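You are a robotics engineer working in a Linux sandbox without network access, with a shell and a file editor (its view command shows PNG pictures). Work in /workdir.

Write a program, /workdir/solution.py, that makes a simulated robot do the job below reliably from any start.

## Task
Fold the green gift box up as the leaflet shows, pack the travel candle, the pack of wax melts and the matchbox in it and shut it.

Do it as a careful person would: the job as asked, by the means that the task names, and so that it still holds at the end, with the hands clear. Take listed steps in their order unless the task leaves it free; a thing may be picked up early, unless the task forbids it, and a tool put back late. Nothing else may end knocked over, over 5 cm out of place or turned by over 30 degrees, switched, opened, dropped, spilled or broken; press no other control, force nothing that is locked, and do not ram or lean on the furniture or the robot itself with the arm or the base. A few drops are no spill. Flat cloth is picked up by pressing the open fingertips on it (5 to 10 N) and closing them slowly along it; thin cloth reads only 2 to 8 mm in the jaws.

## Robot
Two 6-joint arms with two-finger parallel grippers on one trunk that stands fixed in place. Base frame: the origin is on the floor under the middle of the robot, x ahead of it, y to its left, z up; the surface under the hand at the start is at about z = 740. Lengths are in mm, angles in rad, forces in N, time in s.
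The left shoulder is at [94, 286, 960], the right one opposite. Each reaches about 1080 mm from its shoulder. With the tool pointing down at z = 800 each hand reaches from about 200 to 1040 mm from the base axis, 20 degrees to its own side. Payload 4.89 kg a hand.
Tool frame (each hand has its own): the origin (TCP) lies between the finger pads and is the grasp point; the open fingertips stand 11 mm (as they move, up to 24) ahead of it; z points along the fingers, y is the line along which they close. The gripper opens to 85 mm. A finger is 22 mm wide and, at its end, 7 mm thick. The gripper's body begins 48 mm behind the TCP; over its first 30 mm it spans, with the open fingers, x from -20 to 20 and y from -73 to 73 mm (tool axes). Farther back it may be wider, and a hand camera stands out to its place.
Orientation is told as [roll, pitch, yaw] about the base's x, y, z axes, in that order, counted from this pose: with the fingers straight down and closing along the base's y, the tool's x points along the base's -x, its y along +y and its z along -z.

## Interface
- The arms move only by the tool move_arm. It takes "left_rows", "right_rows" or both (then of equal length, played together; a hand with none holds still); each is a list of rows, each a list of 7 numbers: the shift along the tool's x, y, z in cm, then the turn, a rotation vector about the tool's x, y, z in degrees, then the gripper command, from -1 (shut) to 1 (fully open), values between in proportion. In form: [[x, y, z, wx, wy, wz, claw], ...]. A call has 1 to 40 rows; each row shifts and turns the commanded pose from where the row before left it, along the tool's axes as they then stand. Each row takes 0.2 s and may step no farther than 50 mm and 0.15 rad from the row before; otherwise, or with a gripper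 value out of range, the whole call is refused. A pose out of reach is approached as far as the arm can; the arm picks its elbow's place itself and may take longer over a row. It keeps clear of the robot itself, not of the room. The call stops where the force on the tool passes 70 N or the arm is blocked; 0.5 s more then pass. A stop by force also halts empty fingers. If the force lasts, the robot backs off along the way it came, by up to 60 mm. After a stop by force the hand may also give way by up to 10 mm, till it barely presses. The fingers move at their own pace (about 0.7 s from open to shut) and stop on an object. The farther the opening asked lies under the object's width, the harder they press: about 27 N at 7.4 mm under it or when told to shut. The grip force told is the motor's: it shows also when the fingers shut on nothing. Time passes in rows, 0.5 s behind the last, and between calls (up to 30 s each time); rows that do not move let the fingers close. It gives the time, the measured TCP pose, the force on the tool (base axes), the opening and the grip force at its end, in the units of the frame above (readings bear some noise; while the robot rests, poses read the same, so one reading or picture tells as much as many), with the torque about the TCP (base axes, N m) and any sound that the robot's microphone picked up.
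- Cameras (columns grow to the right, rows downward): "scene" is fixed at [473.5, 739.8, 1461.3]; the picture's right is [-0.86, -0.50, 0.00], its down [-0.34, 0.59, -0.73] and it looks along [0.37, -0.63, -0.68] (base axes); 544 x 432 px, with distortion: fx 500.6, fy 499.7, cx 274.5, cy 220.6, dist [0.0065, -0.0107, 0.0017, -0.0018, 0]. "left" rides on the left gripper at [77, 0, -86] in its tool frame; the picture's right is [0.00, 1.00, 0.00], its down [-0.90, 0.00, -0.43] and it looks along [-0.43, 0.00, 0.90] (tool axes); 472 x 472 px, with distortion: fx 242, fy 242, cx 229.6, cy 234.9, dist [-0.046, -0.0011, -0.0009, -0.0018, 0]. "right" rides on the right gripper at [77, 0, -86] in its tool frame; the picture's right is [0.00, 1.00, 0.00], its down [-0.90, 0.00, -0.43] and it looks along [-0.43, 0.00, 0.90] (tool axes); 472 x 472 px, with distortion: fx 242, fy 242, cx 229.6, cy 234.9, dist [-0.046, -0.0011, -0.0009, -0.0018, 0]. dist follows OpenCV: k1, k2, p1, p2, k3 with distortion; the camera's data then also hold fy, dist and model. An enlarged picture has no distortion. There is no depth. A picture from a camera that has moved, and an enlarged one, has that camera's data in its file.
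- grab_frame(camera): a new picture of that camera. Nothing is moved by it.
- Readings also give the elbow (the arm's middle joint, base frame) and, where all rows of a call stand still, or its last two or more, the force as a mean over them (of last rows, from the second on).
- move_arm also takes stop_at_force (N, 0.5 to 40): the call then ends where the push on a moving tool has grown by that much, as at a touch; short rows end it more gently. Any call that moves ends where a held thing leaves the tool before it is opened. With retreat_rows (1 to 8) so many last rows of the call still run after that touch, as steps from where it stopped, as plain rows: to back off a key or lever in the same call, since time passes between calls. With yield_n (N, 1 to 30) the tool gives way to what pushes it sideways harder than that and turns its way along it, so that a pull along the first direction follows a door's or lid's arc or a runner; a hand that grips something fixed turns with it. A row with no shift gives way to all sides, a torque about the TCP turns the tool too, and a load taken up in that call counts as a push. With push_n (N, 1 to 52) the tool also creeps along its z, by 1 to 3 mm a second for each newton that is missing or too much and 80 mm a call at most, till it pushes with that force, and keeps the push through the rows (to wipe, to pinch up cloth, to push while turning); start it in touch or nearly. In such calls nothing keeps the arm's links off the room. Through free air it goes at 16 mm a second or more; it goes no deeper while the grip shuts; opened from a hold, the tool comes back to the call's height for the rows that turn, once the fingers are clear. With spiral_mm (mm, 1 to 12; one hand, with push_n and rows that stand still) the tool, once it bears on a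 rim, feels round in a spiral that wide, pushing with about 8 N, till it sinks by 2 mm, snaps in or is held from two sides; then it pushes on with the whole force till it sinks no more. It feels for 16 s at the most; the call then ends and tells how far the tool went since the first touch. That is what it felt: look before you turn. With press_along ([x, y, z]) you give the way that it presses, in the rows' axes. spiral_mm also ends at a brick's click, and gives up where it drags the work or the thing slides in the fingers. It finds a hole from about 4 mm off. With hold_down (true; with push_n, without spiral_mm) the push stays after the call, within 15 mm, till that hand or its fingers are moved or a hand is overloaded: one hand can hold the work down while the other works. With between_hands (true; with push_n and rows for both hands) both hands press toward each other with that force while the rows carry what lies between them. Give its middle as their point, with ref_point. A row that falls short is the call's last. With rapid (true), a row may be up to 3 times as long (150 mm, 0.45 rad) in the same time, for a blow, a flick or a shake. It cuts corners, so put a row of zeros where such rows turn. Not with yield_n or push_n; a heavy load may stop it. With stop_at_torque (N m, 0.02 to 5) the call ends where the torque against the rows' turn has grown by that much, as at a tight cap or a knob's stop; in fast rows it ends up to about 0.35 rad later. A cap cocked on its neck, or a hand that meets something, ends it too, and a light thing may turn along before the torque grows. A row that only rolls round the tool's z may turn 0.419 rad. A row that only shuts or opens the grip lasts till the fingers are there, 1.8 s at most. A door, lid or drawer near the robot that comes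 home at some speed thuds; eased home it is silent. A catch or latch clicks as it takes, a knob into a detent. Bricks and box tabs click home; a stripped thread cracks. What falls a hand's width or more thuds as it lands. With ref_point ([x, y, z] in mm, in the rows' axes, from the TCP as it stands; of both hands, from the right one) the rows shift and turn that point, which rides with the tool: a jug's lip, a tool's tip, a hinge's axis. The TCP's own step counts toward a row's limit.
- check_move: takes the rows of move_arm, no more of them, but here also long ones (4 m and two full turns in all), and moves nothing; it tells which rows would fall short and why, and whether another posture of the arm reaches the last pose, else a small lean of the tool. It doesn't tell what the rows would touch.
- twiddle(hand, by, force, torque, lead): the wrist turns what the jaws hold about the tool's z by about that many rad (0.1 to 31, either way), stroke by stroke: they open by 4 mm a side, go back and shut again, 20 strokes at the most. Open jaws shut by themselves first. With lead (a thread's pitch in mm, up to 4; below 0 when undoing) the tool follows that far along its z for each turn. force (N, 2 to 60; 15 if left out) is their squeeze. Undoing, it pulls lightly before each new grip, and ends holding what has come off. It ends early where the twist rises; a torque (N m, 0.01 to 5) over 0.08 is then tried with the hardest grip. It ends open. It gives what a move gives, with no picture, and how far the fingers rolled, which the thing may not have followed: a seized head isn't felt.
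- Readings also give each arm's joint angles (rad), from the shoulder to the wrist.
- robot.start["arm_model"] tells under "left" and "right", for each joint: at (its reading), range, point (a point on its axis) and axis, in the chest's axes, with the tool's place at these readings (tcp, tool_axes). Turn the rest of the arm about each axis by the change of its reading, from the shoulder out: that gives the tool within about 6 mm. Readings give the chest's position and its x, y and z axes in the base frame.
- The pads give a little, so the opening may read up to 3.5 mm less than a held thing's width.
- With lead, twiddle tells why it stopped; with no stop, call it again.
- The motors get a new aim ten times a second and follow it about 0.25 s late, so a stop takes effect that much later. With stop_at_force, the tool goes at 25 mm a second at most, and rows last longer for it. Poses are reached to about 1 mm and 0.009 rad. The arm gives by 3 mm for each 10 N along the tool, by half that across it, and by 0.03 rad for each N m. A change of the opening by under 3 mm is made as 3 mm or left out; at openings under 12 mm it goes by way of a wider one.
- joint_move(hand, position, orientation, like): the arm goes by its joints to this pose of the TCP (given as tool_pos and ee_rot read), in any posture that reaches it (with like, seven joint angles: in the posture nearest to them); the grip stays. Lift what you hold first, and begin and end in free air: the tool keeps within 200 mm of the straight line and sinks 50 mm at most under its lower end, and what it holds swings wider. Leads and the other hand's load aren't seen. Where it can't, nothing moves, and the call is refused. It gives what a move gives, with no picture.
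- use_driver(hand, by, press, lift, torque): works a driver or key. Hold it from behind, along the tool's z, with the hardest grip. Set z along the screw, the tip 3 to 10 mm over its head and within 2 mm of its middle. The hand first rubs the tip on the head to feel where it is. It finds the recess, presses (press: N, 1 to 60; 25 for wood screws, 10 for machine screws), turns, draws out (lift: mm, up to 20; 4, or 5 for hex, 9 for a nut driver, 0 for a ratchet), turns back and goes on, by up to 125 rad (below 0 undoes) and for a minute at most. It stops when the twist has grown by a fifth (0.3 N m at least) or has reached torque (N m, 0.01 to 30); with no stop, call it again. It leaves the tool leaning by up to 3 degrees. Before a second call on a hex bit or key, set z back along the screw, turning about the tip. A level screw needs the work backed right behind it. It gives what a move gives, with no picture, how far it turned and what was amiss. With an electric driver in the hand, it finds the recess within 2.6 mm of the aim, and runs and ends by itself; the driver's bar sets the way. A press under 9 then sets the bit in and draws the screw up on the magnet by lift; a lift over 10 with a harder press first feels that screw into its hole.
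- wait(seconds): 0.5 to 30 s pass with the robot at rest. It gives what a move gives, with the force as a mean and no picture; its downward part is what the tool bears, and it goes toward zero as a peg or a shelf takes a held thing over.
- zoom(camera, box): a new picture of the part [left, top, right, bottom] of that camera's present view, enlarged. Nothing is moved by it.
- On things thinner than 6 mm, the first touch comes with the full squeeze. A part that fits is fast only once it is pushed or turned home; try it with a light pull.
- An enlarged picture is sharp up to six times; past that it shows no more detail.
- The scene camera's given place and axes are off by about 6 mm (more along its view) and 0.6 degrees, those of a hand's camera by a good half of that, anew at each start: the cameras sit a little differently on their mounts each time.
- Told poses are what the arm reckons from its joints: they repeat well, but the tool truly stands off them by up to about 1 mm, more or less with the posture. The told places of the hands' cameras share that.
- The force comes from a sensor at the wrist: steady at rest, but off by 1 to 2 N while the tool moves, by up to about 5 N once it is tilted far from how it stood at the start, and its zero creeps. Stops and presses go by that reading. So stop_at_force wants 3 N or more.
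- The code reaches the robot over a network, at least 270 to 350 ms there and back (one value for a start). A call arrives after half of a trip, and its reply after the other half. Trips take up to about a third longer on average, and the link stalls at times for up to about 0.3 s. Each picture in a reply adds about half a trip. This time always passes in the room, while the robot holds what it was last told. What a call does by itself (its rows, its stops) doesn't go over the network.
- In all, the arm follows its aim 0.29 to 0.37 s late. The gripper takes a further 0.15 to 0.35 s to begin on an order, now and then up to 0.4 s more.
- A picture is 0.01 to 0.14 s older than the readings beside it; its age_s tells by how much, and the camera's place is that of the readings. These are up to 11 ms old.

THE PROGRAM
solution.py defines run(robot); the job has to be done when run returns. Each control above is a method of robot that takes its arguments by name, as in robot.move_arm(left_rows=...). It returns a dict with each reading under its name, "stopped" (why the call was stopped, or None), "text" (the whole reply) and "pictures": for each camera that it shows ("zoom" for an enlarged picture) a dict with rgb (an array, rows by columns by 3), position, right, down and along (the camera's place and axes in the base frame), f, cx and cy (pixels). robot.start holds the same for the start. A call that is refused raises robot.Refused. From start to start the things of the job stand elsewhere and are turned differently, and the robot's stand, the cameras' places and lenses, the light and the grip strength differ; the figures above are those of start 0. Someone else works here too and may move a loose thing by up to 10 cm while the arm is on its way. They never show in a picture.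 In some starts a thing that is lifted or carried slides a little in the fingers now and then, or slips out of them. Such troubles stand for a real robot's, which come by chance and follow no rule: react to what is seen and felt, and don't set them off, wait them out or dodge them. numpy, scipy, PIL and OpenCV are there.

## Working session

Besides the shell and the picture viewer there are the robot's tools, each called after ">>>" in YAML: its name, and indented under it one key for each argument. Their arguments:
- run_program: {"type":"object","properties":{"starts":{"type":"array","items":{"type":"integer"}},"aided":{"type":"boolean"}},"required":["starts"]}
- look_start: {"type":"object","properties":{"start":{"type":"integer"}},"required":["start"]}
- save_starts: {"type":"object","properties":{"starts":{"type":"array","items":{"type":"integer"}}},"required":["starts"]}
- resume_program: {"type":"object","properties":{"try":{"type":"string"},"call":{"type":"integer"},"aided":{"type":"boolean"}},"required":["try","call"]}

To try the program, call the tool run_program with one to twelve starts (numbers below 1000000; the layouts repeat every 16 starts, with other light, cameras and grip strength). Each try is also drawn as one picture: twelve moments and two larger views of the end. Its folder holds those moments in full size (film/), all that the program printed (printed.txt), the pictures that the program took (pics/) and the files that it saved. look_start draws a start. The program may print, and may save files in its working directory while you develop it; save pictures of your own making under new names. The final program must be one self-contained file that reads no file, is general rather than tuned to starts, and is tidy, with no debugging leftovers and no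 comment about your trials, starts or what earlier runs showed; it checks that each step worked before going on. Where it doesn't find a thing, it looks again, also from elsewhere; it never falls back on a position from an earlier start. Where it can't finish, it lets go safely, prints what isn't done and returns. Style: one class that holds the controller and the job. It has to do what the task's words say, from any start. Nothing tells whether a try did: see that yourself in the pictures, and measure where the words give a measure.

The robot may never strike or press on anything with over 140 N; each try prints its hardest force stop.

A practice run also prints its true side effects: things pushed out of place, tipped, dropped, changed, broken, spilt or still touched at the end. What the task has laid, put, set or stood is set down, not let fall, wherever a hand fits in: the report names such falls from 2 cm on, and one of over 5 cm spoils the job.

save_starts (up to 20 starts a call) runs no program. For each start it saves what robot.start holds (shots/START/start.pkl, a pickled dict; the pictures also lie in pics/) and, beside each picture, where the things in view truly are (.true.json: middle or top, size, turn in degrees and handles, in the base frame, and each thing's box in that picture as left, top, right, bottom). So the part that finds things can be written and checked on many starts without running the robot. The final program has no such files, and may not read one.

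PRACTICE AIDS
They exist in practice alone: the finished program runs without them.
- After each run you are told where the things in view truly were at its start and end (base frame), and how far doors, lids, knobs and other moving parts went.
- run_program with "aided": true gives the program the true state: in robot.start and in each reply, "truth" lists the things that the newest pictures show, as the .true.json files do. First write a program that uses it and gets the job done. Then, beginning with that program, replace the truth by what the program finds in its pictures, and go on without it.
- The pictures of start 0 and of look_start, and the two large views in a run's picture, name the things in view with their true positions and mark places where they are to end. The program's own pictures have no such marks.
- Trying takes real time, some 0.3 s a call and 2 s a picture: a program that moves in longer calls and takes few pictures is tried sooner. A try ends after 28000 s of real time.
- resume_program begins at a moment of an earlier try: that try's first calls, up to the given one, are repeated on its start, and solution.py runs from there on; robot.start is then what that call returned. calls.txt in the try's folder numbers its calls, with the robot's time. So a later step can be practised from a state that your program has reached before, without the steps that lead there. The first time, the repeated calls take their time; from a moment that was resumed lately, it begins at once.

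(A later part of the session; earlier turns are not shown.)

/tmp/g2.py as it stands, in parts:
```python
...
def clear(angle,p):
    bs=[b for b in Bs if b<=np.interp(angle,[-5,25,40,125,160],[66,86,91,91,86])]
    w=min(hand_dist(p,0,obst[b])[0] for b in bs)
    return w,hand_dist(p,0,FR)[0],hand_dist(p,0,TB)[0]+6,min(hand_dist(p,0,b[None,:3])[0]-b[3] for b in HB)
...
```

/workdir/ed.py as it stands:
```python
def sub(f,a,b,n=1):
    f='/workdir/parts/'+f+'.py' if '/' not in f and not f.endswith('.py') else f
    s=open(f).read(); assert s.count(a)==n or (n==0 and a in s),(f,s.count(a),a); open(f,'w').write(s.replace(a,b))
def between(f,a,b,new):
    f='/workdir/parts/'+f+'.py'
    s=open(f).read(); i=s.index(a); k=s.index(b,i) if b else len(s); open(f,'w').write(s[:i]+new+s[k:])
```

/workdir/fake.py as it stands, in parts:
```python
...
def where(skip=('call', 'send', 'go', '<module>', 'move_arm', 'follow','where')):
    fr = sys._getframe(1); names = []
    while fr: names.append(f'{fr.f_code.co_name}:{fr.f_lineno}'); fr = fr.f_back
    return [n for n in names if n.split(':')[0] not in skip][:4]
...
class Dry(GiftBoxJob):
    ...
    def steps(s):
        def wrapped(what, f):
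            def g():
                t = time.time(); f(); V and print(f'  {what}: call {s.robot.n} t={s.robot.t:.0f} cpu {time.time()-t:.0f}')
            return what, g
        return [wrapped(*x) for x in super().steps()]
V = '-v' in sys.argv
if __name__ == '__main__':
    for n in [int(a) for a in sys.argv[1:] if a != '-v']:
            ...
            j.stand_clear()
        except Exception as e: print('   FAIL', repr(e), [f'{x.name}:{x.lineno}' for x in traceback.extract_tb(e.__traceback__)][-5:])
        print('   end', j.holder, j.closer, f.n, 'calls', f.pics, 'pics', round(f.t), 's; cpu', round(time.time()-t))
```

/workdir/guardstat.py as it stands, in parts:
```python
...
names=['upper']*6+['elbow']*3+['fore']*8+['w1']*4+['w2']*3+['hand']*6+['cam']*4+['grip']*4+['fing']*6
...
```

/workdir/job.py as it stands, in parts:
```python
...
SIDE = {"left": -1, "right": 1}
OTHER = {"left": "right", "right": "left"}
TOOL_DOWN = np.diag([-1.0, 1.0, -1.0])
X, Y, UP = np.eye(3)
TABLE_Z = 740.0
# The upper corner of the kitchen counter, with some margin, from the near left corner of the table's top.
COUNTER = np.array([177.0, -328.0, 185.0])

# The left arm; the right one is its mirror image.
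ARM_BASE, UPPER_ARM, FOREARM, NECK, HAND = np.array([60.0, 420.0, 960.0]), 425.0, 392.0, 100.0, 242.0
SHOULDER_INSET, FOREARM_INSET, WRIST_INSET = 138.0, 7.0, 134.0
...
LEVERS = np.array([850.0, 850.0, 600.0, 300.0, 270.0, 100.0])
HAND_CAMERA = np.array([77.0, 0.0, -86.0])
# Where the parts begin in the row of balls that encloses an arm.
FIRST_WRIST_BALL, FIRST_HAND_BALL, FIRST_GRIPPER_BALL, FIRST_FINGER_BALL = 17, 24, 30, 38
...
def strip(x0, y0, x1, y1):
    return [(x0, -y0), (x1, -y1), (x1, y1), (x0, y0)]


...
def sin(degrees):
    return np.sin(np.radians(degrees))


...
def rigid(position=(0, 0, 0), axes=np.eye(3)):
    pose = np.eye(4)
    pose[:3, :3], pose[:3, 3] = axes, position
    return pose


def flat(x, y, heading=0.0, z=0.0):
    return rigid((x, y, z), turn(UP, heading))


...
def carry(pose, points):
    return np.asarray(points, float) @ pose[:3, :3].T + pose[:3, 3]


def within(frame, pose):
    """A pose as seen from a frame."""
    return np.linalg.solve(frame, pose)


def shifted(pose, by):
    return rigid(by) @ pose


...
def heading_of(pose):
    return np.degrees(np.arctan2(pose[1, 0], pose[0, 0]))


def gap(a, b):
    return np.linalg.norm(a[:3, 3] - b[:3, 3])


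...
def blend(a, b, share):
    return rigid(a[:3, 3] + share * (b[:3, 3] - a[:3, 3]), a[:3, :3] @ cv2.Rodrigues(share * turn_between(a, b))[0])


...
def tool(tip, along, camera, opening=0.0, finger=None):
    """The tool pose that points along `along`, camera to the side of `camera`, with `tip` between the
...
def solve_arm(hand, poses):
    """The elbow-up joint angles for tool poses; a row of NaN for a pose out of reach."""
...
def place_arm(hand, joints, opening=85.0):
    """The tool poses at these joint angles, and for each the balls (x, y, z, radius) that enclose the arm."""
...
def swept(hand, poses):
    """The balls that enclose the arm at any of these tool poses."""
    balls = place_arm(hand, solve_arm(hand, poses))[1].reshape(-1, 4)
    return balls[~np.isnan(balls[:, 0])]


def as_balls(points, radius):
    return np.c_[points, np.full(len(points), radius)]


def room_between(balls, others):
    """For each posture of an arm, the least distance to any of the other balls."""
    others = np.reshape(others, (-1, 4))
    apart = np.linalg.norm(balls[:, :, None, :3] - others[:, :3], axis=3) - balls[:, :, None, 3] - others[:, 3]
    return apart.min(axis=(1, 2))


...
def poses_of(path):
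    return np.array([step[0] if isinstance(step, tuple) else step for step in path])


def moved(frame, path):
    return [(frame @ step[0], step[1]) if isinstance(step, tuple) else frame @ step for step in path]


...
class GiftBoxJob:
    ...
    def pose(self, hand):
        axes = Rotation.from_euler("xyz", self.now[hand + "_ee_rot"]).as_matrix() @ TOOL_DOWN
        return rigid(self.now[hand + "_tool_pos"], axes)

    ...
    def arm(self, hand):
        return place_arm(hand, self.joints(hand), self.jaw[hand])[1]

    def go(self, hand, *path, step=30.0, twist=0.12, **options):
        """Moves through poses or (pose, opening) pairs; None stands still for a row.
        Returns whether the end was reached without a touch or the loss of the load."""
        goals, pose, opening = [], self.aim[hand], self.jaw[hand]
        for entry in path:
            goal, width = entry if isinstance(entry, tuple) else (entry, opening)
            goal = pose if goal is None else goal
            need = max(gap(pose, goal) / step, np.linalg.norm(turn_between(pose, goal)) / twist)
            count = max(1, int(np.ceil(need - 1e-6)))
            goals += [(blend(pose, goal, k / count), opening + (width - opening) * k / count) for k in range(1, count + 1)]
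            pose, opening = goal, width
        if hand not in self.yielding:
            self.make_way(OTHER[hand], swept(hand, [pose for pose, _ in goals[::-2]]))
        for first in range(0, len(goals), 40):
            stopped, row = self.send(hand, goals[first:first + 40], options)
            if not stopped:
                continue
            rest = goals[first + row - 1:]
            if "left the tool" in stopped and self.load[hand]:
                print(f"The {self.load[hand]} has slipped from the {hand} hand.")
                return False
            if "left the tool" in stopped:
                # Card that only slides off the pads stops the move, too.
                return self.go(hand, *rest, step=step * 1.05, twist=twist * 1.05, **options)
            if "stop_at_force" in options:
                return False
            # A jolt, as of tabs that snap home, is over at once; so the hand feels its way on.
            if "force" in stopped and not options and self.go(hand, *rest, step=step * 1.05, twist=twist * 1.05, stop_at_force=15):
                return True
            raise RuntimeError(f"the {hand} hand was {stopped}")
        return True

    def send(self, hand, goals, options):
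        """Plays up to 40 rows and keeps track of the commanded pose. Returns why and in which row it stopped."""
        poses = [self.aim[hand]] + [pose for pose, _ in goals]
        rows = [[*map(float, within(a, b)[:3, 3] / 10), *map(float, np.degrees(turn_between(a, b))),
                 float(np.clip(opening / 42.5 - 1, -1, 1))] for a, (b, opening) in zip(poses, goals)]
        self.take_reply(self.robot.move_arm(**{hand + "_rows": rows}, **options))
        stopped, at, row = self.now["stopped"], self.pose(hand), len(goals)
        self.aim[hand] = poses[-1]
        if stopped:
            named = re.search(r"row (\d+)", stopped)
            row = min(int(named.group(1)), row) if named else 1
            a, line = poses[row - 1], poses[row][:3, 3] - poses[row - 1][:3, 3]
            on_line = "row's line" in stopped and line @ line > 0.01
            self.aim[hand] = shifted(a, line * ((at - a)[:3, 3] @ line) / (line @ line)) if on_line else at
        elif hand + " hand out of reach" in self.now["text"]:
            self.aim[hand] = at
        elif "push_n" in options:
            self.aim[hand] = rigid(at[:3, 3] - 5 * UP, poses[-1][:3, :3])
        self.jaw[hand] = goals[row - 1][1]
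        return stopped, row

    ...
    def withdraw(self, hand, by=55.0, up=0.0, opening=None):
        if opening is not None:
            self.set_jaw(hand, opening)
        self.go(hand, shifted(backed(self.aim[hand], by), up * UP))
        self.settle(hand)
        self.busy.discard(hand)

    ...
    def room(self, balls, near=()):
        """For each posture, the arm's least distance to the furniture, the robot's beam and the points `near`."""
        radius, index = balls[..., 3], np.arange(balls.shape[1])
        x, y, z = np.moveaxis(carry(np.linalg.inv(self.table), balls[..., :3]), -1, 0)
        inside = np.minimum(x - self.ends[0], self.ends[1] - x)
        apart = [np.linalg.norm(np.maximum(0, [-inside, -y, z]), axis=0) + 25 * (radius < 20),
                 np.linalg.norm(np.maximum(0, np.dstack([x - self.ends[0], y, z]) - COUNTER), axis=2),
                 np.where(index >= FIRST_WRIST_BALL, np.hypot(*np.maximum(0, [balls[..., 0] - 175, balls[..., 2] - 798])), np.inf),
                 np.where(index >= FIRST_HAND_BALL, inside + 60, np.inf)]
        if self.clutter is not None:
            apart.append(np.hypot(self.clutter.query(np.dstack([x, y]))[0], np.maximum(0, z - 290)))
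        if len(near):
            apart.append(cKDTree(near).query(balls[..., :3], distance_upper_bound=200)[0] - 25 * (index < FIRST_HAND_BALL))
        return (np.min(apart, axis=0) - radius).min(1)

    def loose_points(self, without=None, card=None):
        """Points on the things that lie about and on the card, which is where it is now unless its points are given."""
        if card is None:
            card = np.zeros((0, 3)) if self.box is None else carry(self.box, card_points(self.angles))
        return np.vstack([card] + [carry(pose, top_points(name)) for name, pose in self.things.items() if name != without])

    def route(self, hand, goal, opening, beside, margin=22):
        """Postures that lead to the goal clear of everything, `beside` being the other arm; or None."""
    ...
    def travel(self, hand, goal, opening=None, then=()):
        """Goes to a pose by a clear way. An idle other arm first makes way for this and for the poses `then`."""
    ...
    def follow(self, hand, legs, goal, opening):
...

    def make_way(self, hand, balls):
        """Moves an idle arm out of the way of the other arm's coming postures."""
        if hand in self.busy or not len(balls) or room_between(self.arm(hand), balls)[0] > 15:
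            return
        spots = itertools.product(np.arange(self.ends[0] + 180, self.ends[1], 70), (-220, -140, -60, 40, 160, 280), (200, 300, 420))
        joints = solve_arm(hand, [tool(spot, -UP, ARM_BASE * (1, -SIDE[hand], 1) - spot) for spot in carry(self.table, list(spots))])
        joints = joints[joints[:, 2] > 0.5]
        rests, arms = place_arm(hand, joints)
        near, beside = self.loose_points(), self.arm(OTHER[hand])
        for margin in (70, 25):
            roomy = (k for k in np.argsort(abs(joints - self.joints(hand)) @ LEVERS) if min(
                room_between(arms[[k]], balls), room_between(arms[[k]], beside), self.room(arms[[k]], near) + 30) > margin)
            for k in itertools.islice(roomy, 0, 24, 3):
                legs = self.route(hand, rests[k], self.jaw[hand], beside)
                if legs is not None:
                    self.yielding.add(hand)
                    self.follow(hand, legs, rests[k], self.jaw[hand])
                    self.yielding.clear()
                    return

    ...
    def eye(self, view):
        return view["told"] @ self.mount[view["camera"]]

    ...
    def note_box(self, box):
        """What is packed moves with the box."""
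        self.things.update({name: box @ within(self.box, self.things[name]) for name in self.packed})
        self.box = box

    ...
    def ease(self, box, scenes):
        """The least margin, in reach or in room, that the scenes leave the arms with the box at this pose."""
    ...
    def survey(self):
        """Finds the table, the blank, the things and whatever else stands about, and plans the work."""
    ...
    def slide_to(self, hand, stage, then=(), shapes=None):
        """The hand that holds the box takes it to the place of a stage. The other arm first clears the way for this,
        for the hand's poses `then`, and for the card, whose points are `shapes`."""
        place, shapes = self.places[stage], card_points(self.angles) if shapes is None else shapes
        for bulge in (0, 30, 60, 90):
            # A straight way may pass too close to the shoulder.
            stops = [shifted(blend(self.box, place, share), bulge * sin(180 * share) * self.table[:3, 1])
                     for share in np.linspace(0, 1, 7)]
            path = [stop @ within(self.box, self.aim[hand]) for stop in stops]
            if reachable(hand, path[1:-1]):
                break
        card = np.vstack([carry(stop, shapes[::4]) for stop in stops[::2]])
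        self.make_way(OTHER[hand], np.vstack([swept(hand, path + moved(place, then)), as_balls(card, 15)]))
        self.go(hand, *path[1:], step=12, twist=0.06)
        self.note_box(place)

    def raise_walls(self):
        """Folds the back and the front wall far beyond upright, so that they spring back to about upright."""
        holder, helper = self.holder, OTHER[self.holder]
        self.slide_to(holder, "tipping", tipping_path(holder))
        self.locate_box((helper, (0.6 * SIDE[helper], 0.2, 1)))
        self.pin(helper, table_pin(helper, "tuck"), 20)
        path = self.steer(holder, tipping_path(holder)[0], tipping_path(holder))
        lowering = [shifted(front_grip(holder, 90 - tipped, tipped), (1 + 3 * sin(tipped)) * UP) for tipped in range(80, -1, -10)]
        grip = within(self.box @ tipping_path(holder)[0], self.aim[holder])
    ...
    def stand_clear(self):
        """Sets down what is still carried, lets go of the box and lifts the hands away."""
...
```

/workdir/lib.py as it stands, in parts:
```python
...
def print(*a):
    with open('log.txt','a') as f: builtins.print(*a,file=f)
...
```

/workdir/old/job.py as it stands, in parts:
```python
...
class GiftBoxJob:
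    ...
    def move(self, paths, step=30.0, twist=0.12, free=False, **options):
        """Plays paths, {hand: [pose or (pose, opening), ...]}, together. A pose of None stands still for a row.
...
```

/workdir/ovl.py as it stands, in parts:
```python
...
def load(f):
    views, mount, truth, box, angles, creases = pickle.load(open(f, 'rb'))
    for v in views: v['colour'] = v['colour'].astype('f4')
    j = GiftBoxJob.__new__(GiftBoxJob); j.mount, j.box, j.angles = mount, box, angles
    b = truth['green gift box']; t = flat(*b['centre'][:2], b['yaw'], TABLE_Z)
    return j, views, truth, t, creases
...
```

```bash
cd /workdir && cp -r parts parts_074 && python3 - <<'EOF'
from ed import *
sub('c_move','''        Returns whether the end was reached without a touch or the loss of the load."""''','''        Returns False if a touch or the loss of the load ended the move."""''')
sub('c_move','''            rest = goals[first + row - 1:]
''','''            rest = goals[first + row - 1:]
            if "would meet" in stopped:
                # The robot keeps clear of itself. An idle arm in the way moves farther off; else the move ends here.
                if "other arm" in stopped and not self.yielding and self.make_way(OTHER[hand], swept(hand, poses_of(rest)), np.inf):
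                    return self.go(hand, *rest, step=step * 1.05, twist=twist * 1.05, **options)
                break
''')
sub('c_move','''        stopped, at, row = self.now["stopped"], self.pose(hand), len(goals)
''','''        barred = re.search(r"row \\d+: the arm would meet[^;]*", self.now["text"])
        stopped, at, row = self.now["stopped"] or (barred and barred.group()), self.pose(hand), len(goals)
''')
sub('c_move','''the furniture, the robot's beam and the points `near`."""''','''the furniture, the robot's stand and the points `near`."""''')
sub('c_move','''        apart = [np.linalg.norm(np.maximum(0, [-inside, -y, z]), axis=0) + 25 * (radius < 20),''',
'''        ahead, aside, high = np.moveaxis(balls[..., :3], -1, 0)
        off_pedestal = np.hypot(ahead - ARM_BASE[0], abs(aside) - ARM_BASE[1]) - np.interp(high, (870, 920), (112, 95))
        apart = [np.linalg.norm(np.maximum(0, [-inside, -y, z]), axis=0) + 25 * (radius < 20),''')
sub('c_move','''                 np.where(index >= FIRST_WRIST_BALL, np.hypot(*np.maximum(0, [balls[..., 0] - 175, balls[..., 2] - 798])), np.inf),
''','''                 np.where(index >= FIRST_WRIST_BALL, np.hypot(*np.maximum(0, [ahead - 175, high - 798])), np.inf),
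                 np.where(index >= FIRST_WRIST_BALL - 1, np.hypot(off_pedestal, np.maximum(0, high - 1020)), np.inf),
''')
between('c_move','    def make_way(self',None,'''    def make_way(self, hand, balls, enough=40):
        """Moves an idle arm away from the other arm's coming postures, unless it leaves them enough room.
        Returns whether it has moved."""
        room = np.inf if hand in self.busy or not len(balls) else room_between(self.arm(hand), balls)[0]
        if room >= enough:
            return False
        spots = itertools.product(np.arange(self.ends[0] + 180, self.ends[1], 70), (-220, -140, -60, 40, 160, 280), (200, 300, 420))
        joints = solve_arm(hand, [tool(spot, -UP, ARM_BASE * (1, -SIDE[hand], 1) - spot) for spot in carry(self.table, list(spots))])
        joints = joints[joints[:, 2] > 0.5]
        rests, arms = place_arm(hand, joints)
        near, beside = self.loose_points(), self.arm(OTHER[hand])
        for margin in (margin for margin in (max(70, room + 30), 45, 25) if margin > room + 5):
            roomy = (k for k in np.argsort(abs(joints - self.joints(hand)) @ LEVERS) if min(
                room_between(arms[[k]], balls), room_between(arms[[k]], beside), self.room(arms[[k]], near) + 30) > margin)
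            for k in itertools.islice(roomy, 0, 24, 3):
                legs = self.route(hand, rests[k], self.jaw[hand], beside)
                if legs is not None:
                    self.yielding.add(hand)
                    self.follow(hand, legs, rests[k], self.jaw[hand])
                    self.yielding.clear()
                    return True
        return False
''')
between('g_fold','''        for bulge in (0, 30, 60, 90):''','''    def raise_walls''','''        grip = within(self.box, self.aim[hand])
        for least in (0, 30, 60):
            # A straight way may pass too close to the shoulder, so it bulges away from the robot where it must.
            ways = [np.array([shifted(blend(self.box, place, share), bulge * sin(180 * share) * self.table[:3, 1])
                              for share in np.linspace(0, 1, 9)]) for bulge in range(least, 91, 15)]
            stops = max(ways, key=lambda way: min(10, self.ease(np.eye(4), [{hand: way[1:-1] @ grip}])))
            card = np.vstack([carry(stop, shapes[::4]) for stop in stops[::2]])
            self.make_way(OTHER[hand], np.vstack([swept(hand, [*stops @ grip, *moved(place, then)]), as_balls(card, 15)]))
            self.go(hand, *stops[1:] @ grip, step=12, twist=0.06)
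            self.note_box(self.aim[hand] @ np.linalg.inv(grip))
            if gap(self.box, place) < 10 and abs(heading_of(within(place, self.box))) < 3:
                return self.note_box(place)
        raise RuntimeError("the box cannot be slid to its place")

''')
EOF
./build && python3 planstat.py 13 14 8 5
```

```text
 13-10 rr30 | -230, 26, -0 r66 m28  | -110,  0, 53 r46 m28  |   10,105, 30 r40 m28  |  -20, 68, 15 r18 m28  |  -20, 68, 15 r35 m28  |   10, 90, 30 r18 m26  |   10, 90, 30 r99 m15  
 13 +0 rr30 | -220, 26, -0 r68 m28  | -115,  0, 53 r45 m28  |    5,105, 30 r40 m28  |  -25, 68, 15 r19 m28  |  -25, 68, 15 r36 m28  |    5, 90, 30 r17 m24  |    5, 90, 30 r99 m17  
 13+10 rr30 | -225, 26, -0 r67 m28  | -105,  0, 53 r48 m27  |   15,105, 30 r41 m27  |  -30, 68, 15 r20 m28  |  -30, 68, 15 r36 m28  |    0, 90, 30 r16 m22  |    0, 90, 30 r99 m14  
 14-10 rr30 |   14, 26, -0 r58 m28  |   74,  0, 52 r21 m28  |   74, 90, 30 r19 m28  |   74, 78, 25 r23 m28  |   74, 90, 20 r21 m28  |  209,105, 35 r18 m28  |  209,105, 35 r88 m27  
 14 +0 rr30 |   24, 26, -0 r60 m28  |   84,  0, 52 r24 m28  |   84, 90, 30 r22 m28  |   84, 78, 25 r21 m28  |   84, 90, 20 r20 m28  |  189, 90, 35 r30 m28  |  189, 90, 35 r99 m28  
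 14+10 rr30 |   19, 26, -0 r59 m28  |   79,  0, 52 r23 m28  |   79, 90, 30 r20 m28  |   79, 78, 25 r23 m28  |   79, 90, 20 r21 m28  |  184, 90, 35 r29 m28  |  184, 90, 35 r99 m28  
  8-10 rl 0 |  145, 26,  0 r99 m28  |  220,  0, 30 r19 m28  |  145,105, 25 r22 m28  |  145,105, 25 r99 m28  |  175,105, 55 r19 m28  |  190,105, 30 r99 m28  |  190,105, 30 r24 m28  
  8 +0 rl 0 |  125, 26,  0 r95 m28  |  230, -0, 30 r25 m28  |  125,105, 30 r21 m28  |  125,105,  0 r99 m28  |  125,105, 65 r19 m28  |  155,105, 35 r99 m28  |  155,105, 35 r26 m28  
  8+10 rl 0 |  150, 26,  0 r99 m28  |  225,  0, 30 r22 m28  |  150,105, 25 r26 m28  |  150,105, 25 r99 m28  |  150,105, 60 r20 m28  |  150,105, 35 r99 m28  |  150,105, 35 r22 m28  
  5-10 rl 0 | -123, 26,  0 r99 m28  | -123,  0,-15 r18 m28  | -123,105,-20 r21 m28  | -123,105,-20 r50 m28  |  -63,105, 25 r22 m28  |  -63,105,  0 r65 m28  |  -63,105,  0 r85 m28  
  5 +0 rl 0 | -128, 26,  0 r99 m28  | -113,  0,-15 r18 m28  | -128,105,-20 r20 m28  | -128,105,-20 r46 m28  |  -38,105, 20 r21 m28  |  -38,105,  0 r74 m28  |  -38,105,  0 r91 m28  
  5+10 rl 0 | -103, 26,  0 r99 m28  | -103,  0,-15 r18 m28  | -103,105,-15 r20 m28  | -103,105,-15 r62 m28  |  -58,105, 25 r26 m28  |  -58,105,  0 r67 m28  |  -58,105,  0 r86 m28  
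```

```bash
cd /workdir && python3 - <<'EOF'
from ed import *
sub('g_fold','''            self.note_box(self.aim[hand] @ np.linalg.inv(grip))
            if gap(self.box, place) < 10 and abs(heading_of(within(place, self.box))) < 3:
                return self.note_box(place)
''','''            pose = self.aim[hand] @ np.linalg.inv(grip)
            self.note_box(flat(*pose[:2, 3], heading_of(pose), TABLE_Z))
            if gap(self.box, place) < 15 and abs(heading_of(within(place, self.box))) < 4:
                return
''')
sub('c_move','''                if "other arm" in stopped and not self.yielding and self.make_way(OTHER[hand], swept(hand, poses_of(rest)), np.inf):
''','''                idle_arm = "other arm" in stopped and hand not in self.yielding
                if idle_arm and self.make_way(OTHER[hand], swept(hand, poses_of(rest)), np.inf):
''')
sub('c_move','''                    self.follow(hand, legs, rests[k], self.jaw[hand])
                    self.yielding.clear()
                    return True
''','''                    try:
                        return self.follow(hand, legs, rests[k], self.jaw[hand])
                    finally:
                        self.yielding.clear()
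''')
EOF
./build
cat > gfake.py <<'EOF'
"""dry run with guard margins:  python3 gfake.py starts..."""
import sys, io, contextlib
from fake import *
from multiprocessing import Pool
class G(Fake):
    def __init__(s, n): super().__init__(n); s.worst = {}
    def move_arm(s, **kw):
        h = 'left' if 'left_rows' in kw else 'right'; pose = s.cmd[h].copy(); P = []
        for r in kw[h+'_rows']:
            pose = pose@rigid(np.array(r[:3])*10, Rotation.from_rotvec(np.radians(r[3:6])).as_matrix()); P.append(pose)
        q = solve_arm(h, P); q = q[~np.isnan(q[:, 0])]
        if len(q):
            B = place_arm(h, q, s.op[h])[1]; O = place_arm(OTHER[h], s.q[OTHER[h]], s.op[OTHER[h]])[1]
            ped = np.hypot(np.hypot(B[:, 16:, 0]-60, abs(B[:, 16:, 1])-420)-np.interp(B[:, 16:, 2], (870, 920), (112, 95)), np.maximum(0, B[:, 16:, 2]-1020))-B[:, 16:, 3]
            own = (np.linalg.norm(B[:, 24:, None, :3]-B[:, None, :9, :3], axis=3)-B[:, 24:, None, 3]-B[:, None, :9, 3]).min()
            up = min(room_between(B[:, :17], O[:, 17:]).min(), room_between(B[:, 17:], O[:, :17]).min())
            rest = min(room_between(B[:, 17:30], O[:, 17:]).min(), room_between(B[:, 17:], O[:, 17:30]).min())
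            for k, v in dict(ped=ped.min(), own=own, up=up, rest=rest, shoulder=100*q[:, 1].min()).items():
                if v < s.worst.get(k, (999,))[0]: s.worst[k] = (round(v), '<'.join(x.split(':')[0] for x in where()[:3]), OTHER[h] in s.job.busy)
        return super().move_arm(**kw)
def one(n):
    buf = io.StringIO()
    with contextlib.redirect_stdout(buf):
        f = G(n); j = Dry(f); t = time.time(); print('==', n)
        try:
            for what, step in j.steps(): step()
            j.stand_clear()
        except Exception as e: print('   FAIL', repr(e), [f'{x.name}:{x.lineno}' for x in traceback.extract_tb(e.__traceback__)][-5:])
        print('\n   end', j.holder, j.closer, f.n, 'calls', round(f.t), 's; cpu', round(time.time()-t), f.worst)
    return '\n'.join(l for l in re.sub(r'   take \w+ \w+ lean \d+ w\d+ True', '', buf.getvalue()).split('\n') if l.strip())
if __name__ == '__main__':
    with Pool(4) as p:
        for o in p.imap(one, map(int, sys.argv[1:])): print(o, flush=True)
EOF
nproc; time python3 gfake.py 0 1 2 3 4 5 6 7 8 9 10 11 12 13 14 15
```

```text
2
== 0
   end right left 314 calls 875 s; cpu 28 {'ped': (136, 'travel<look<locate_box', True), 'own': (177, 'travel<grip_card<take_blank', True), 'up': (85, 'set_down<pack<pack_things', False), 'rest': (31, 'travel<look<locate_box', True), 'shoulder': (-23, 'travel<look<locate_box', True)}
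== 1
   end right left 332 calls 917 s; cpu 27 {'ped': (102, 'travel<look<locate_box', True), 'own': (188, 'withdraw<fold_tuck<g', True), 'up': (78, 'take<take<pack', False), 'rest': (31, 'withdraw<fold_tuck<g', True), 'shoulder': (-35, 'travel<look<locate_box', True)}
== 2
   end right left 325 calls 889 s; cpu 28 {'ped': (129, 'travel<look<locate_box', True), 'own': (196, 'travel<grip_card<take_blank', True), 'up': (84, 'take<take<pack', False), 'rest': (31, 'withdraw<fold_tuck<g', True), 'shoulder': (-13, 'travel<look<locate_box', True)}
== 3
   end left left 335 calls 929 s; cpu 36 {'ped': (52, 'travel<grip_card<take_blank', True), 'own': (56, 'travel<grip_card<take_blank', True), 'up': (113, 'raise_side_wall<fold_side_walls<g', False), 'rest': (31, 'travel<look<locate_box', True), 'shoulder': (9, 'make_way<travel<take', False)}
== 4
   end right left 313 calls 872 s; cpu 37 {'ped': (116, 'travel<look<locate_box', True), 'own': (190, 'travel<grip_card<take_blank', True), 'up': (69, 'travel<take<take', False), 'rest': (31, 'withdraw<fold_tuck<g', True), 'shoulder': (-30, 'travel<look<locate_box', True)}
== 5
   end right left 312 calls 865 s; cpu 24 {'ped': (122, 'travel<look<locate_box', True), 'own': (196, 'withdraw<fold_tuck<g', True), 'up': (42, 'raise_walls<g<one', True), 'rest': (31, 'withdraw<fold_tuck<g', True), 'shoulder': (-27, 'travel<look<locate_box', True)}
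== 6
   3 ['travel:805', 'look:898', 'roam:1184', 'survey:1267'] {'right room': (-124, 0)}
   end left left 310 calls 877 s; cpu 38 {'ped': (40, 'travel<grip_card<take_blank', True), 'own': (47, 'travel<grip_card<take_blank', True), 'up': (160, 'travel<look<locate_box', True), 'rest': (31, 'travel<look<locate_box', True), 'shoulder': (-27, 'travel<look<roam', False)}
== 7
   end right left 334 calls 907 s; cpu 27 {'ped': (191, 'slide_to<raise_walls<g', False), 'own': (167, 'travel<grip_card<take_blank', True), 'up': (76, 'pack<pack_things<g', False), 'rest': (30, 'travel<look<locate_box', True), 'shoulder': (-1, 'make_way<travel<look', False)}
== 8
   end right left 312 calls 880 s; cpu 36 {'ped': (111, 'travel<grip_card<take_blank', True), 'own': (175, 'raise_side_wall<fold_side_walls<g', True), 'up': (26, 'travel<look<locate_box', True), 'rest': (31, 'withdraw<fold_tuck<g', True), 'shoulder': (-14, 'travel<look<locate_box', True)}
== 9
   end left left 346 calls 942 s; cpu 53 {'ped': (53, 'travel<grip_card<take_blank', True), 'own': (52, 'travel<grip_card<take_blank', True), 'up': (85, 'raise_side_wall<fold_side_walls<g', False), 'rest': (31, 'travel<look<locate_box', True), 'shoulder': (-4, 'travel<look<roam', False)}
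== 10
   end right left 312 calls 862 s; cpu 24 {'ped': (187, 'travel<grip_card<take_blank', True), 'own': (141, 'travel<grip_card<take_blank', True), 'up': (63, 'travel<take<take', False), 'rest': (30, 'travel<look<locate_box', True), 'shoulder': (2, 'travel<look<locate_box', True)}
== 11
   end right left 313 calls 874 s; cpu 27 {'ped': (116, 'travel<look<locate_box', True), 'own': (190, 'withdraw<fold_tuck<g', True), 'up': (49, 'set_jaw<take<take', False), 'rest': (31, 'withdraw<fold_tuck<g', True), 'shoulder': (-30, 'travel<look<locate_box', True)}
== 12
   end right left 301 calls 843 s; cpu 23 {'ped': (161, 'travel<grip_card<take_blank', True), 'own': (124, 'travel<grip_card<take_blank', True), 'up': (55, 'travel<take<take', False), 'rest': (30, 'travel<look<locate_box', True), 'shoulder': (2, 'travel<look<locate_box', True)}
== 13
   end right right 337 calls 929 s; cpu 51 {'ped': (19, 'withdraw<fold_tuck<g', True), 'own': (62, 'withdraw<fold_tuck<g', True), 'up': (48, 'raise_side_wall<fold_side_walls<g', False), 'rest': (31, 'withdraw<fold_tuck<g', True), 'shoulder': (-68, 'travel<look<locate_box', True)}
== 14
   end right right 327 calls 910 s; cpu 41 {'ped': (57, 'slide_to<raise_walls<g', False), 'own': (88, 'slide_to<raise_walls<g', False), 'up': (74, 'travel<look<locate_box', True), 'rest': (31, 'withdraw<fold_tuck<g', True), 'shoulder': (-34, 'travel<look<locate_box', False)}
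== 15
   end right left 298 calls 849 s; cpu 18 {'ped': (131, 'travel<look<locate_box', True), 'own': (182, 'travel<grip_card<take_blank', True), 'up': (40, 'take<take<pack', False), 'rest': (31, 'travel<look<locate_box', True), 'shoulder': (-26, 'travel<look<locate_box', True)}
real	2m19.606s
user	4m31.033s
sys	0m0.255s
```

```bash
cd /workdir && cat >> guardstat.py <<'EOF'
print('trunk')
free=[]
for kind,mover,A,P,t in out:
    if kind!='body': continue
    m=re.search(mover+r' hand would fall short.*?\(row (\d+): ([^;]*); short by ([\d.]+)',t)
    k=int(m.group(1))-2 if m else len(P)
    if k<1: continue
    q=solve_arm(mover,P[:k]); B=place_arm(mover,q,0)[1]*(1,-SIDE[mover],1,1)
    d=np.hypot(B[...,0],B[...,1])-B[...,3]; d[:,17:]=999
    i=np.unravel_index(d.argmin(),d.shape)
    free.append((d.min(),bool(m),i[0]==k-1,names[i[1]],B[i][:3],np.round(q[i[0]],2)))
for f in sorted(free,key=lambda f:f[0])[:14]: print('%.0f'%f[0],*f[1:5],f[5].tolist())
EOF
python3 guardstat.py | sed -n '/trunk/,$p'; sed -i "s/for k, v in dict(ped=ped.min(),/for k, v in dict(trunk=(np.hypot(B[..., 0], B[..., 1])-B[..., 3]).min(), ped=ped.min(),/" gfake.py; python3 gfake.py 13 1 14 6
```

```text
trunk
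-5 True True elbow [ -11.   56. 1221.] [-0.94, -0.91, 2.64, 1.97, 1.29, 0.12]
4 True False elbow [  39.   54. 1227.] [-1.07, -0.89, 2.61, 1.64, 1.24, 0.21]
12 False False elbow [  38.   63. 1190.] [-1.49, -1.0, 2.38, 1.46, 1.2, -0.35]
16 False True elbow [   7.   78. 1253.] [-0.94, -0.81, 2.47, 1.48, 1.88, 0.18]
23 True True elbow [ -45.   72. 1231.] [-0.83, -0.88, 2.48, 1.79, 1.75, -0.65]
35 False True elbow [  25.   93. 1242.] [-1.21, -0.85, 2.49, 1.26, 0.85, -1.3]
38 True True elbow [ -58.   81. 1237.] [-0.78, -0.86, 2.34, 1.44, 1.75, -0.48]
76 False False elbow [  22.  136. 1312.] [-0.85, -0.6, 2.59, 1.72, 0.74, -1.38]
86 True True elbow [   9.  148. 1319.] [1.15, 0.57, 1.45, 1.45, 2.07, -1.48]
91 False True elbow [  48.  146. 1295.] [-1.22, -0.66, 2.34, 1.19, 1.09, 1.84]
92 False True elbow [ 101.  116. 1294.] [0.9, 0.67, 1.25, 1.34, 1.98, -0.77]
93 False True elbow [ -80.  132. 1281.] [-0.6, -0.71, 2.64, 2.6, 1.13, -0.66]
94 True True elbow [   5.  156. 1324.] [1.15, 0.54, 1.81, 2.08, 1.84, 0.34]
95 False True elbow [  63.  143. 1319.] [-0.97, -0.56, 2.75, 2.03, 1.94, -1.34]
== 13
   end right right 337 calls 929 s; cpu 49 {'trunk': (52, 'raise_side_wall<fold_side_walls<g', False), 'ped': (19, 'withdraw<fold_tuck<g', True), 'own': (62, 'withdraw<fold_tuck<g', True), 'up': (48, 'raise_side_wall<fold_side_walls<g', False), 'rest': (31, 'withdraw<fold_tuck<g', True), 'shoulder': (-68, 'travel<look<locate_box', True)}
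== 1
   end right left 332 calls 917 s; cpu 27 {'trunk': (77, 'travel<look<locate_box', False), 'ped': (102, 'travel<look<locate_box', True), 'own': (188, 'withdraw<fold_tuck<g', True), 'up': (78, 'take<take<pack', False), 'rest': (31, 'withdraw<fold_tuck<g', True), 'shoulder': (-35, 'travel<look<locate_box', True)}
== 14
   end right right 327 calls 910 s; cpu 41 {'trunk': (72, 'travel<look<locate_box', False), 'ped': (57, 'slide_to<raise_walls<g', False), 'own': (88, 'slide_to<raise_walls<g', False), 'up': (74, 'travel<look<locate_box', True), 'rest': (31, 'withdraw<fold_tuck<g', True), 'shoulder': (-34, 'travel<look<locate_box', False)}
== 6
   3 ['travel:805', 'look:898', 'roam:1184', 'survey:1267'] {'right room': (-124, 0)}
   end left left 310 calls 877 s; cpu 35 {'trunk': (145, 'travel<look<locate_box', False), 'ped': (40, 'travel<grip_card<take_blank', True), 'own': (47, 'travel<grip_card<take_blank', True), 'up': (160, 'travel<look<locate_box', True), 'rest': (31, 'travel<look<locate_box', True), 'shoulder': (-27, 'travel<look<roam', False)}
```

```bash
cd /workdir && cat >> guardstat.py <<'EOF'
print('ownarm')
free=[]
for kind,mover,A,P,t in out:
    if kind!='body': continue
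    m=re.search(mover+r' hand would fall short.*?\(row (\d+): ([^;]*); short by ([\d.]+)',t)
    k=int(m.group(1))-2 if m else len(P)
    if k<1: continue
    q=solve_arm(mover,P[:k]); B=place_arm(mover,q,0)[1]*(1,-SIDE[mover],1,1)
    d=np.linalg.norm(B[:,24:,None,:3]-B[:,None,:9,:3],axis=3)-B[:,24:,None,3]-B[:,None,:9,3]
    i=np.unravel_index(d.argmin(),d.shape)
    free.append((d.min(),bool(m),i[0]==k-1,names[24+i[1]],24+i[1],i[2],np.round(q[i[0]],2)))
for f in sorted(free,key=lambda f:f[0])[:24]: print('%.0f'%f[0],*f[1:6],f[6].tolist())
EOF
python3 guardstat.py | sed -n '/ownarm/,$p'; cat rfake.py
```

```text
ownarm
24 True True grip 37 0 [-0.77, -0.37, 2.6, 1.44, 0.98, 1.05]
26 True True cam 33 0 [-1.14, -0.92, 2.6, 1.54, 1.25, 0.12]
27 True True grip 34 0 [-1.2, -0.51, 2.65, 1.67, 1.14, -1.65]
27 True True cam 33 0 [-0.87, -0.21, 2.55, 1.51, 1.31, -0.8]
28 False True hand 24 2 [-0.28, 0.6, 2.72, 4.25, 1.8, 0.61]
33 True True grip 34 0 [-0.53, -1.04, 2.58, 1.55, 1.08, -2.01]
33 True True grip 34 0 [-0.61, -0.27, 2.62, 1.69, 1.91, -1.4]
37 False False fing 38 0 [-1.08, -0.31, 2.32, 1.17, 1.71, 0.26]
37 False True cam 33 0 [-1.21, -0.85, 2.49, 1.26, 0.85, -1.3]
45 True False hand 24 2 [0.17, 0.8, 2.71, 4.16, 2.14, -1.94]
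50 False True grip 34 0 [-0.97, -0.56, 2.75, 2.03, 1.94, -1.34]
51 True True cam 33 0 [-0.94, -0.91, 2.64, 1.97, 1.29, 0.12]
53 False True cam 33 0 [-0.74, -0.19, 2.7, 2.19, 1.9, 0.29]
55 False True grip 37 0 [-1.59, -0.56, 2.56, 1.76, 1.43, 1.37]
62 False True cam 33 0 [-0.94, -0.81, 2.47, 1.48, 1.88, 0.18]
68 False True grip 34 0 [-0.28, -0.32, 2.43, 1.43, 1.79, -1.97]
70 False True cam 33 1 [-1.83, -1.11, 2.36, 1.16, 1.13, -0.63]
81 False False cam 33 0 [-0.85, -0.6, 2.59, 1.72, 0.74, -1.38]
86 False False grip 37 0 [-0.02, -0.64, 2.73, 2.21, 1.23, 0.82]
91 False True fing 41 0 [-1.22, -0.66, 2.34, 1.19, 1.09, 1.84]
96 False True cam 33 1 [-1.52, -0.66, 2.23, 0.97, 1.05, -0.71]
97 True True fing 38 0 [-0.78, -0.86, 2.34, 1.44, 1.75, -0.48]
99 False True cam 33 0 [1.02, -0.15, 2.68, 2.22, 2.29, -0.11]
100 False True cam 33 0 [-0.07, -0.17, 2.61, 2.24, 1.99, 0.1]
"""dry run on random layouts: python3 rfake.py first count"""
from fake import *
import io, contextlib
from multiprocessing import Pool
def one(seed):
    g=np.random.default_rng(seed); U=g.uniform
    kind=g.choice(5,p=[.55,.25,.12,.08,0]) if seed<1000 else seed//1000-1
    rob,base=[((U(120,270),U(-640,-570),90),0),((U(120,270),U(-640,-570),134),13),((U(650,780),U(-340,-270),134),8),((U(-80,120),U(-640,-570),90),0),((U(120,270),U(-640,-570),46),0)][kind]
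    if base==0: base=int(g.choice([0,1,2,3,4,5,7,9,10,11,12,15]))
    f=Fake(base); tb=np.linalg.inv(flat(*rob)); tb[2,3]=TABLE_Z
    while 1:
        b=flat(U(-80,140),U(100,230),g.choice([U(-60,60),U(-180,180)])); P=carry(b,card_points({}))
        if P[:,1].min()>0 and P[:,1].max()<440: break
    put=lambda n,p: f.T.__setitem__(n,dict(centre=(tb@p)[:3,3],yaw=heading_of(tb@p)))
    put('green gift box',b); done=[]
    for n,xs in ((CANDLE,(-420,-120)),(MELTS,(150,440)),(MATCHBOX,(110,440))):
        for _ in range(999):
            p=flat(U(*xs),U(50,420),U(-180,180)); w=(tb@p)[:2,3]
            if np.linalg.norm(P[:,:2]-p[:2,3],axis=1).min()>45 and all(gap(p,q)>90 for q in done) and np.linalg.norm(w)<1120 and min(np.linalg.norm(w-(60,s*420)) for s in (-1,1))<1020: break
        put(n,p); done.append(p)
    class R(Dry):
        def find_table(s,v): s.table,s.ends=tb,vec(-600,600); return True
    j=R(f); out=io.StringIO(); t=time.time()
    with contextlib.redirect_stdout(out):
        try:
            for what,step in j.steps(): step()
            j.stand_clear()
        except Exception as e: print('   FAIL',what,repr(e),[f'{x.name}:{x.lineno}' for x in traceback.extract_tb(e.__traceback__)][-3:])
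    o=out.getvalue(); takes=o.count('take '); lines=[l for l in re.sub(r'   take \S+ \S+ lean \S+ \S+ True','',o).split('\n') if l.strip()]
    return f"{seed} k{kind} rob({rob[0]:.0f},{rob[1]:.0f}) takes {takes} calls {f.n} cpu {time.time()-t:.0f}"+''.join('\n'+l[:210] for l in lines[-3:]), bool(lines) or takes>7
if __name__=='__main__':
    seeds=range(int(sys.argv[1]),int(sys.argv[1])+int(sys.argv[2]))
    with Pool(os.cpu_count()) as p: res=p.map(one,seeds,1)
    for r,bad in res:
        if bad: print(r)
    print(sum(b for _,b in res),'of',len(res),'flagged')
```

```bash
cd /workdir && python3 - <<'EOF'
from ed import *
sub('c_move','''                 np.where(index >= FIRST_HAND_BALL, inside + 60, np.inf)]''','''                 np.hypot(ahead - MAST_X, aside) - 20, np.where(index >= FIRST_HAND_BALL, inside + 60, np.inf)]''')
sub('a_head','''HAND_CAMERA = np.array''','''MAST_X = -70.0
HAND_CAMERA = np.array''')
sub('a_head','''COUNTER = np.array([177.0, -328.0, 185.0])
''','''COUNTER = np.array([177.0, -328.0, 185.0])
# The robot's mast stands behind the base's origin.
MAST_X = -70.0
''')
sub('a_head','''MAST_X = -70.0
HAND_CAMERA''','''HAND_CAMERA''')
EOF
./build; time python3 rfake.py 2000 12; python3 rfake.py 3000 6; python3 rfake.py 1000 10
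```

```text
0 of 12 flagged
0 of 6 flagged
0 of 10 flagged
real	3m9.483s
user	6m15.773s
sys	0m0.143s
```

```bash
cd /workdir && cat > guard_solution.py <<'EOF'
import sys; sys.path.insert(0,'/workdir')
from job import *
class T(GiftBoxJob):
    lazy=False
    def make_way(s,hand,balls,enough=40):
        if s.lazy and enough==40: return False
        r=super().make_way(hand,balls,enough)
        if s.lazy: print('make_way',hand,enough,r)
        return r
    def send(s,*a):
        r=super().send(*a)
        if r[0]: print('send',a[0],r,s.now[a[0]+'_tool_pos'])
        return r
def P(p,r): return rigid(p,Rotation.from_euler('xyz',r).as_matrix()@TOOL_DOWN)
def run(robot):
    j=T(robot); j.survey()
    L=P([681.0, 549.1, 788.3],[-0.002, -0.175, 0.522]); R=P([532.2, 252.9, 1034.8],[-0.45, 0.314, 2.133])
    j.travel('left',shifted(L,110*UP),76); j.busy.add('left')
    j.travel('right',R,0); j.busy.clear(); j.lazy=True
    print(j.go('left',shifted(L,20*UP)), j.go('left',shifted(L,-10*UP),step=5,stop_at_force=7), j.now['left_tool_pos'], j.now['right_tool_pos'])
    j.withdraw('left',80)
EOF
cp guard_solution.py solution.py
```

```text
(no output)
```

>>> run_program:
  starts: [15]

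```text
start 15: the program ran to its end; ended at 30 s after 14 calls; force stops 0; side effects: none; picture: runs/081_start15/film.png
truly, at the start (base frame, mm): green gift box middle [755.0, 193.0, 741.0], turned -33.0 degrees; travel candle middle [685.0, 551.0, 753.0], turned 175.0 degrees; green gift box inside top [758.0, 196.0, 742.0], turned -33.0 degrees; pack of wax melts middle [877.0, -54.0, 749.0], turned -110.0 degrees; matchbox middle [779.0, -209.0, 748.0], turned -56.0 degrees; green gift box left inner wall middle [600.0, 293.0, 741.0], turned to -0.0 degrees (shut 90.0, open 0.0); green gift box left wall top middle [626.0, 276.0, 741.0], turned to -0.0 degrees (shut 90.0, open 0.0); green gift box left outer wall middle [654.0, 258.0, 741.0], turned to -0.0 degrees (shut 90.0, open 0.0); green gift box left front ear middle [617.0, 184.0, 741.0], turned to -0.0 degrees (shut 90.0, open 0.0); green gift box left back ear middle [706.0, 322.0, 741.0], turned to 0.0 degrees (shut 90.0, open 0.0); green gift box left lid wing middle [757.0, 390.0, 741.0], turned to 0.0 degrees (shut 90.0, open 0.0); green gift box front wall middle [711.0, 123.0, 741.0], turned to 0.0 degrees (shut 90.0, open 0.0); green gift box back wall middle [801.0, 263.0, 741.0], turned to -0.0 degrees (shut 90.0, open 0.0)
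truly, at the end (base frame, mm): green gift box middle [755.0, 193.0, 741.0], turned -33.0 degrees; travel candle middle [685.0, 551.0, 753.0], turned 175.0 degrees; green gift box inside top [758.0, 196.0, 742.0], turned -33.0 degrees; pack of wax melts middle [877.0, -54.0, 749.0], turned -110.0 degrees; matchbox middle [779.0, -209.0, 748.0], turned -56.0 degrees; green gift box left lid wing middle [757.0, 390.0, 741.0], turned to 0.0 degrees (shut 90.0, open 0.0); green gift box left back ear middle [706.0, 322.0, 741.0], turned to 0.0 degrees (shut 90.0, open 0.0); green gift box left inner wall middle [600.0, 293.0, 741.0], turned to -0.0 degrees (shut 90.0, open 0.0); green gift box left front ear middle [617.0, 184.0, 741.0], turned to -0.0 degrees (shut 90.0, open 0.0); green gift box tuck flap middle [888.0, 399.0, 741.0], turned to -0.0 degrees (shut 90.0, open 0.0); green gift box left wall top middle [626.0, 276.0, 741.0], turned to -0.0 degrees (shut 90.0, open 0.0); green gift box lid middle [845.0, 332.0, 741.0], turned to -0.0 degrees (shut 90.0, open 0.0); green gift box left outer wall middle [654.0, 258.0, 741.0], turned to -0.0 degrees (shut 90.0, open 0.0); green gift box back wall middle [801.0, 263.0, 741.0], turned to -0.0 degrees (shut 90.0, open 0.0); green gift box front wall middle [711.0, 123.0, 741.0], turned to 0.0 degrees (shut 90.0, open 0.0); green gift box right lid wing middle [934.0, 277.0, 741.0], turned to 0.0 degrees (shut 90.0, open 0.0)
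truly, parts that move: green gift box left inner wall turns from 90 (shut) to 0 (open) degrees: -0 at the start, -0 to -0 on the way, -0 at the end; green gift box left wall top turns from 90 (shut) to 0 (open) degrees: -0 at the start, -0 to -0 on the way, -0 at the end; green gift box left outer wall turns from 90 (shut) to 0 (open) degrees: -0 at the start, -0 to -0 on the way, -0 at the end; green gift box left front ear turns from 90 (shut) to 0 (open) degrees: -0 at the start, -0 to -0 on the way, -0 at the end; green gift box left back ear turns from 90 (shut) to 0 (open) degrees: 0 at the start, 0 to 0 on the way, 0 at the end; green gift box left lid wing turns from 90 (shut) to 0 (open) degrees: 0 at the start, 0 to 0 on the way, 0 at the end; green gift box front wall turns from 90 (shut) to 0 (open) degrees: 0 at the start, 0 to 0 on the way, 0 at the end; green gift box back wall turns from 90 (shut) to 0 (open) degrees: -0 at the start, -0 to -0 on the way, -0 at the end
send left ('row 5: the arm would meet the other arm', 5) [681.1, 548.9, 789.8]
make_way right inf True
True True [681.2, 549.1, 778.0] [450.0, 229.1, 964.5]
```

```bash
cd /workdir && cp job.py solution.py && python3 -m pyflakes job.py; awk 'length>135' job.py | wc -l
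```

```text
0
python3.13: No module named pyflakes
```

```bash
cd /workdir && cmp job.py solution.py && cp job.py cand_082.py
```

```text
(no output)
```

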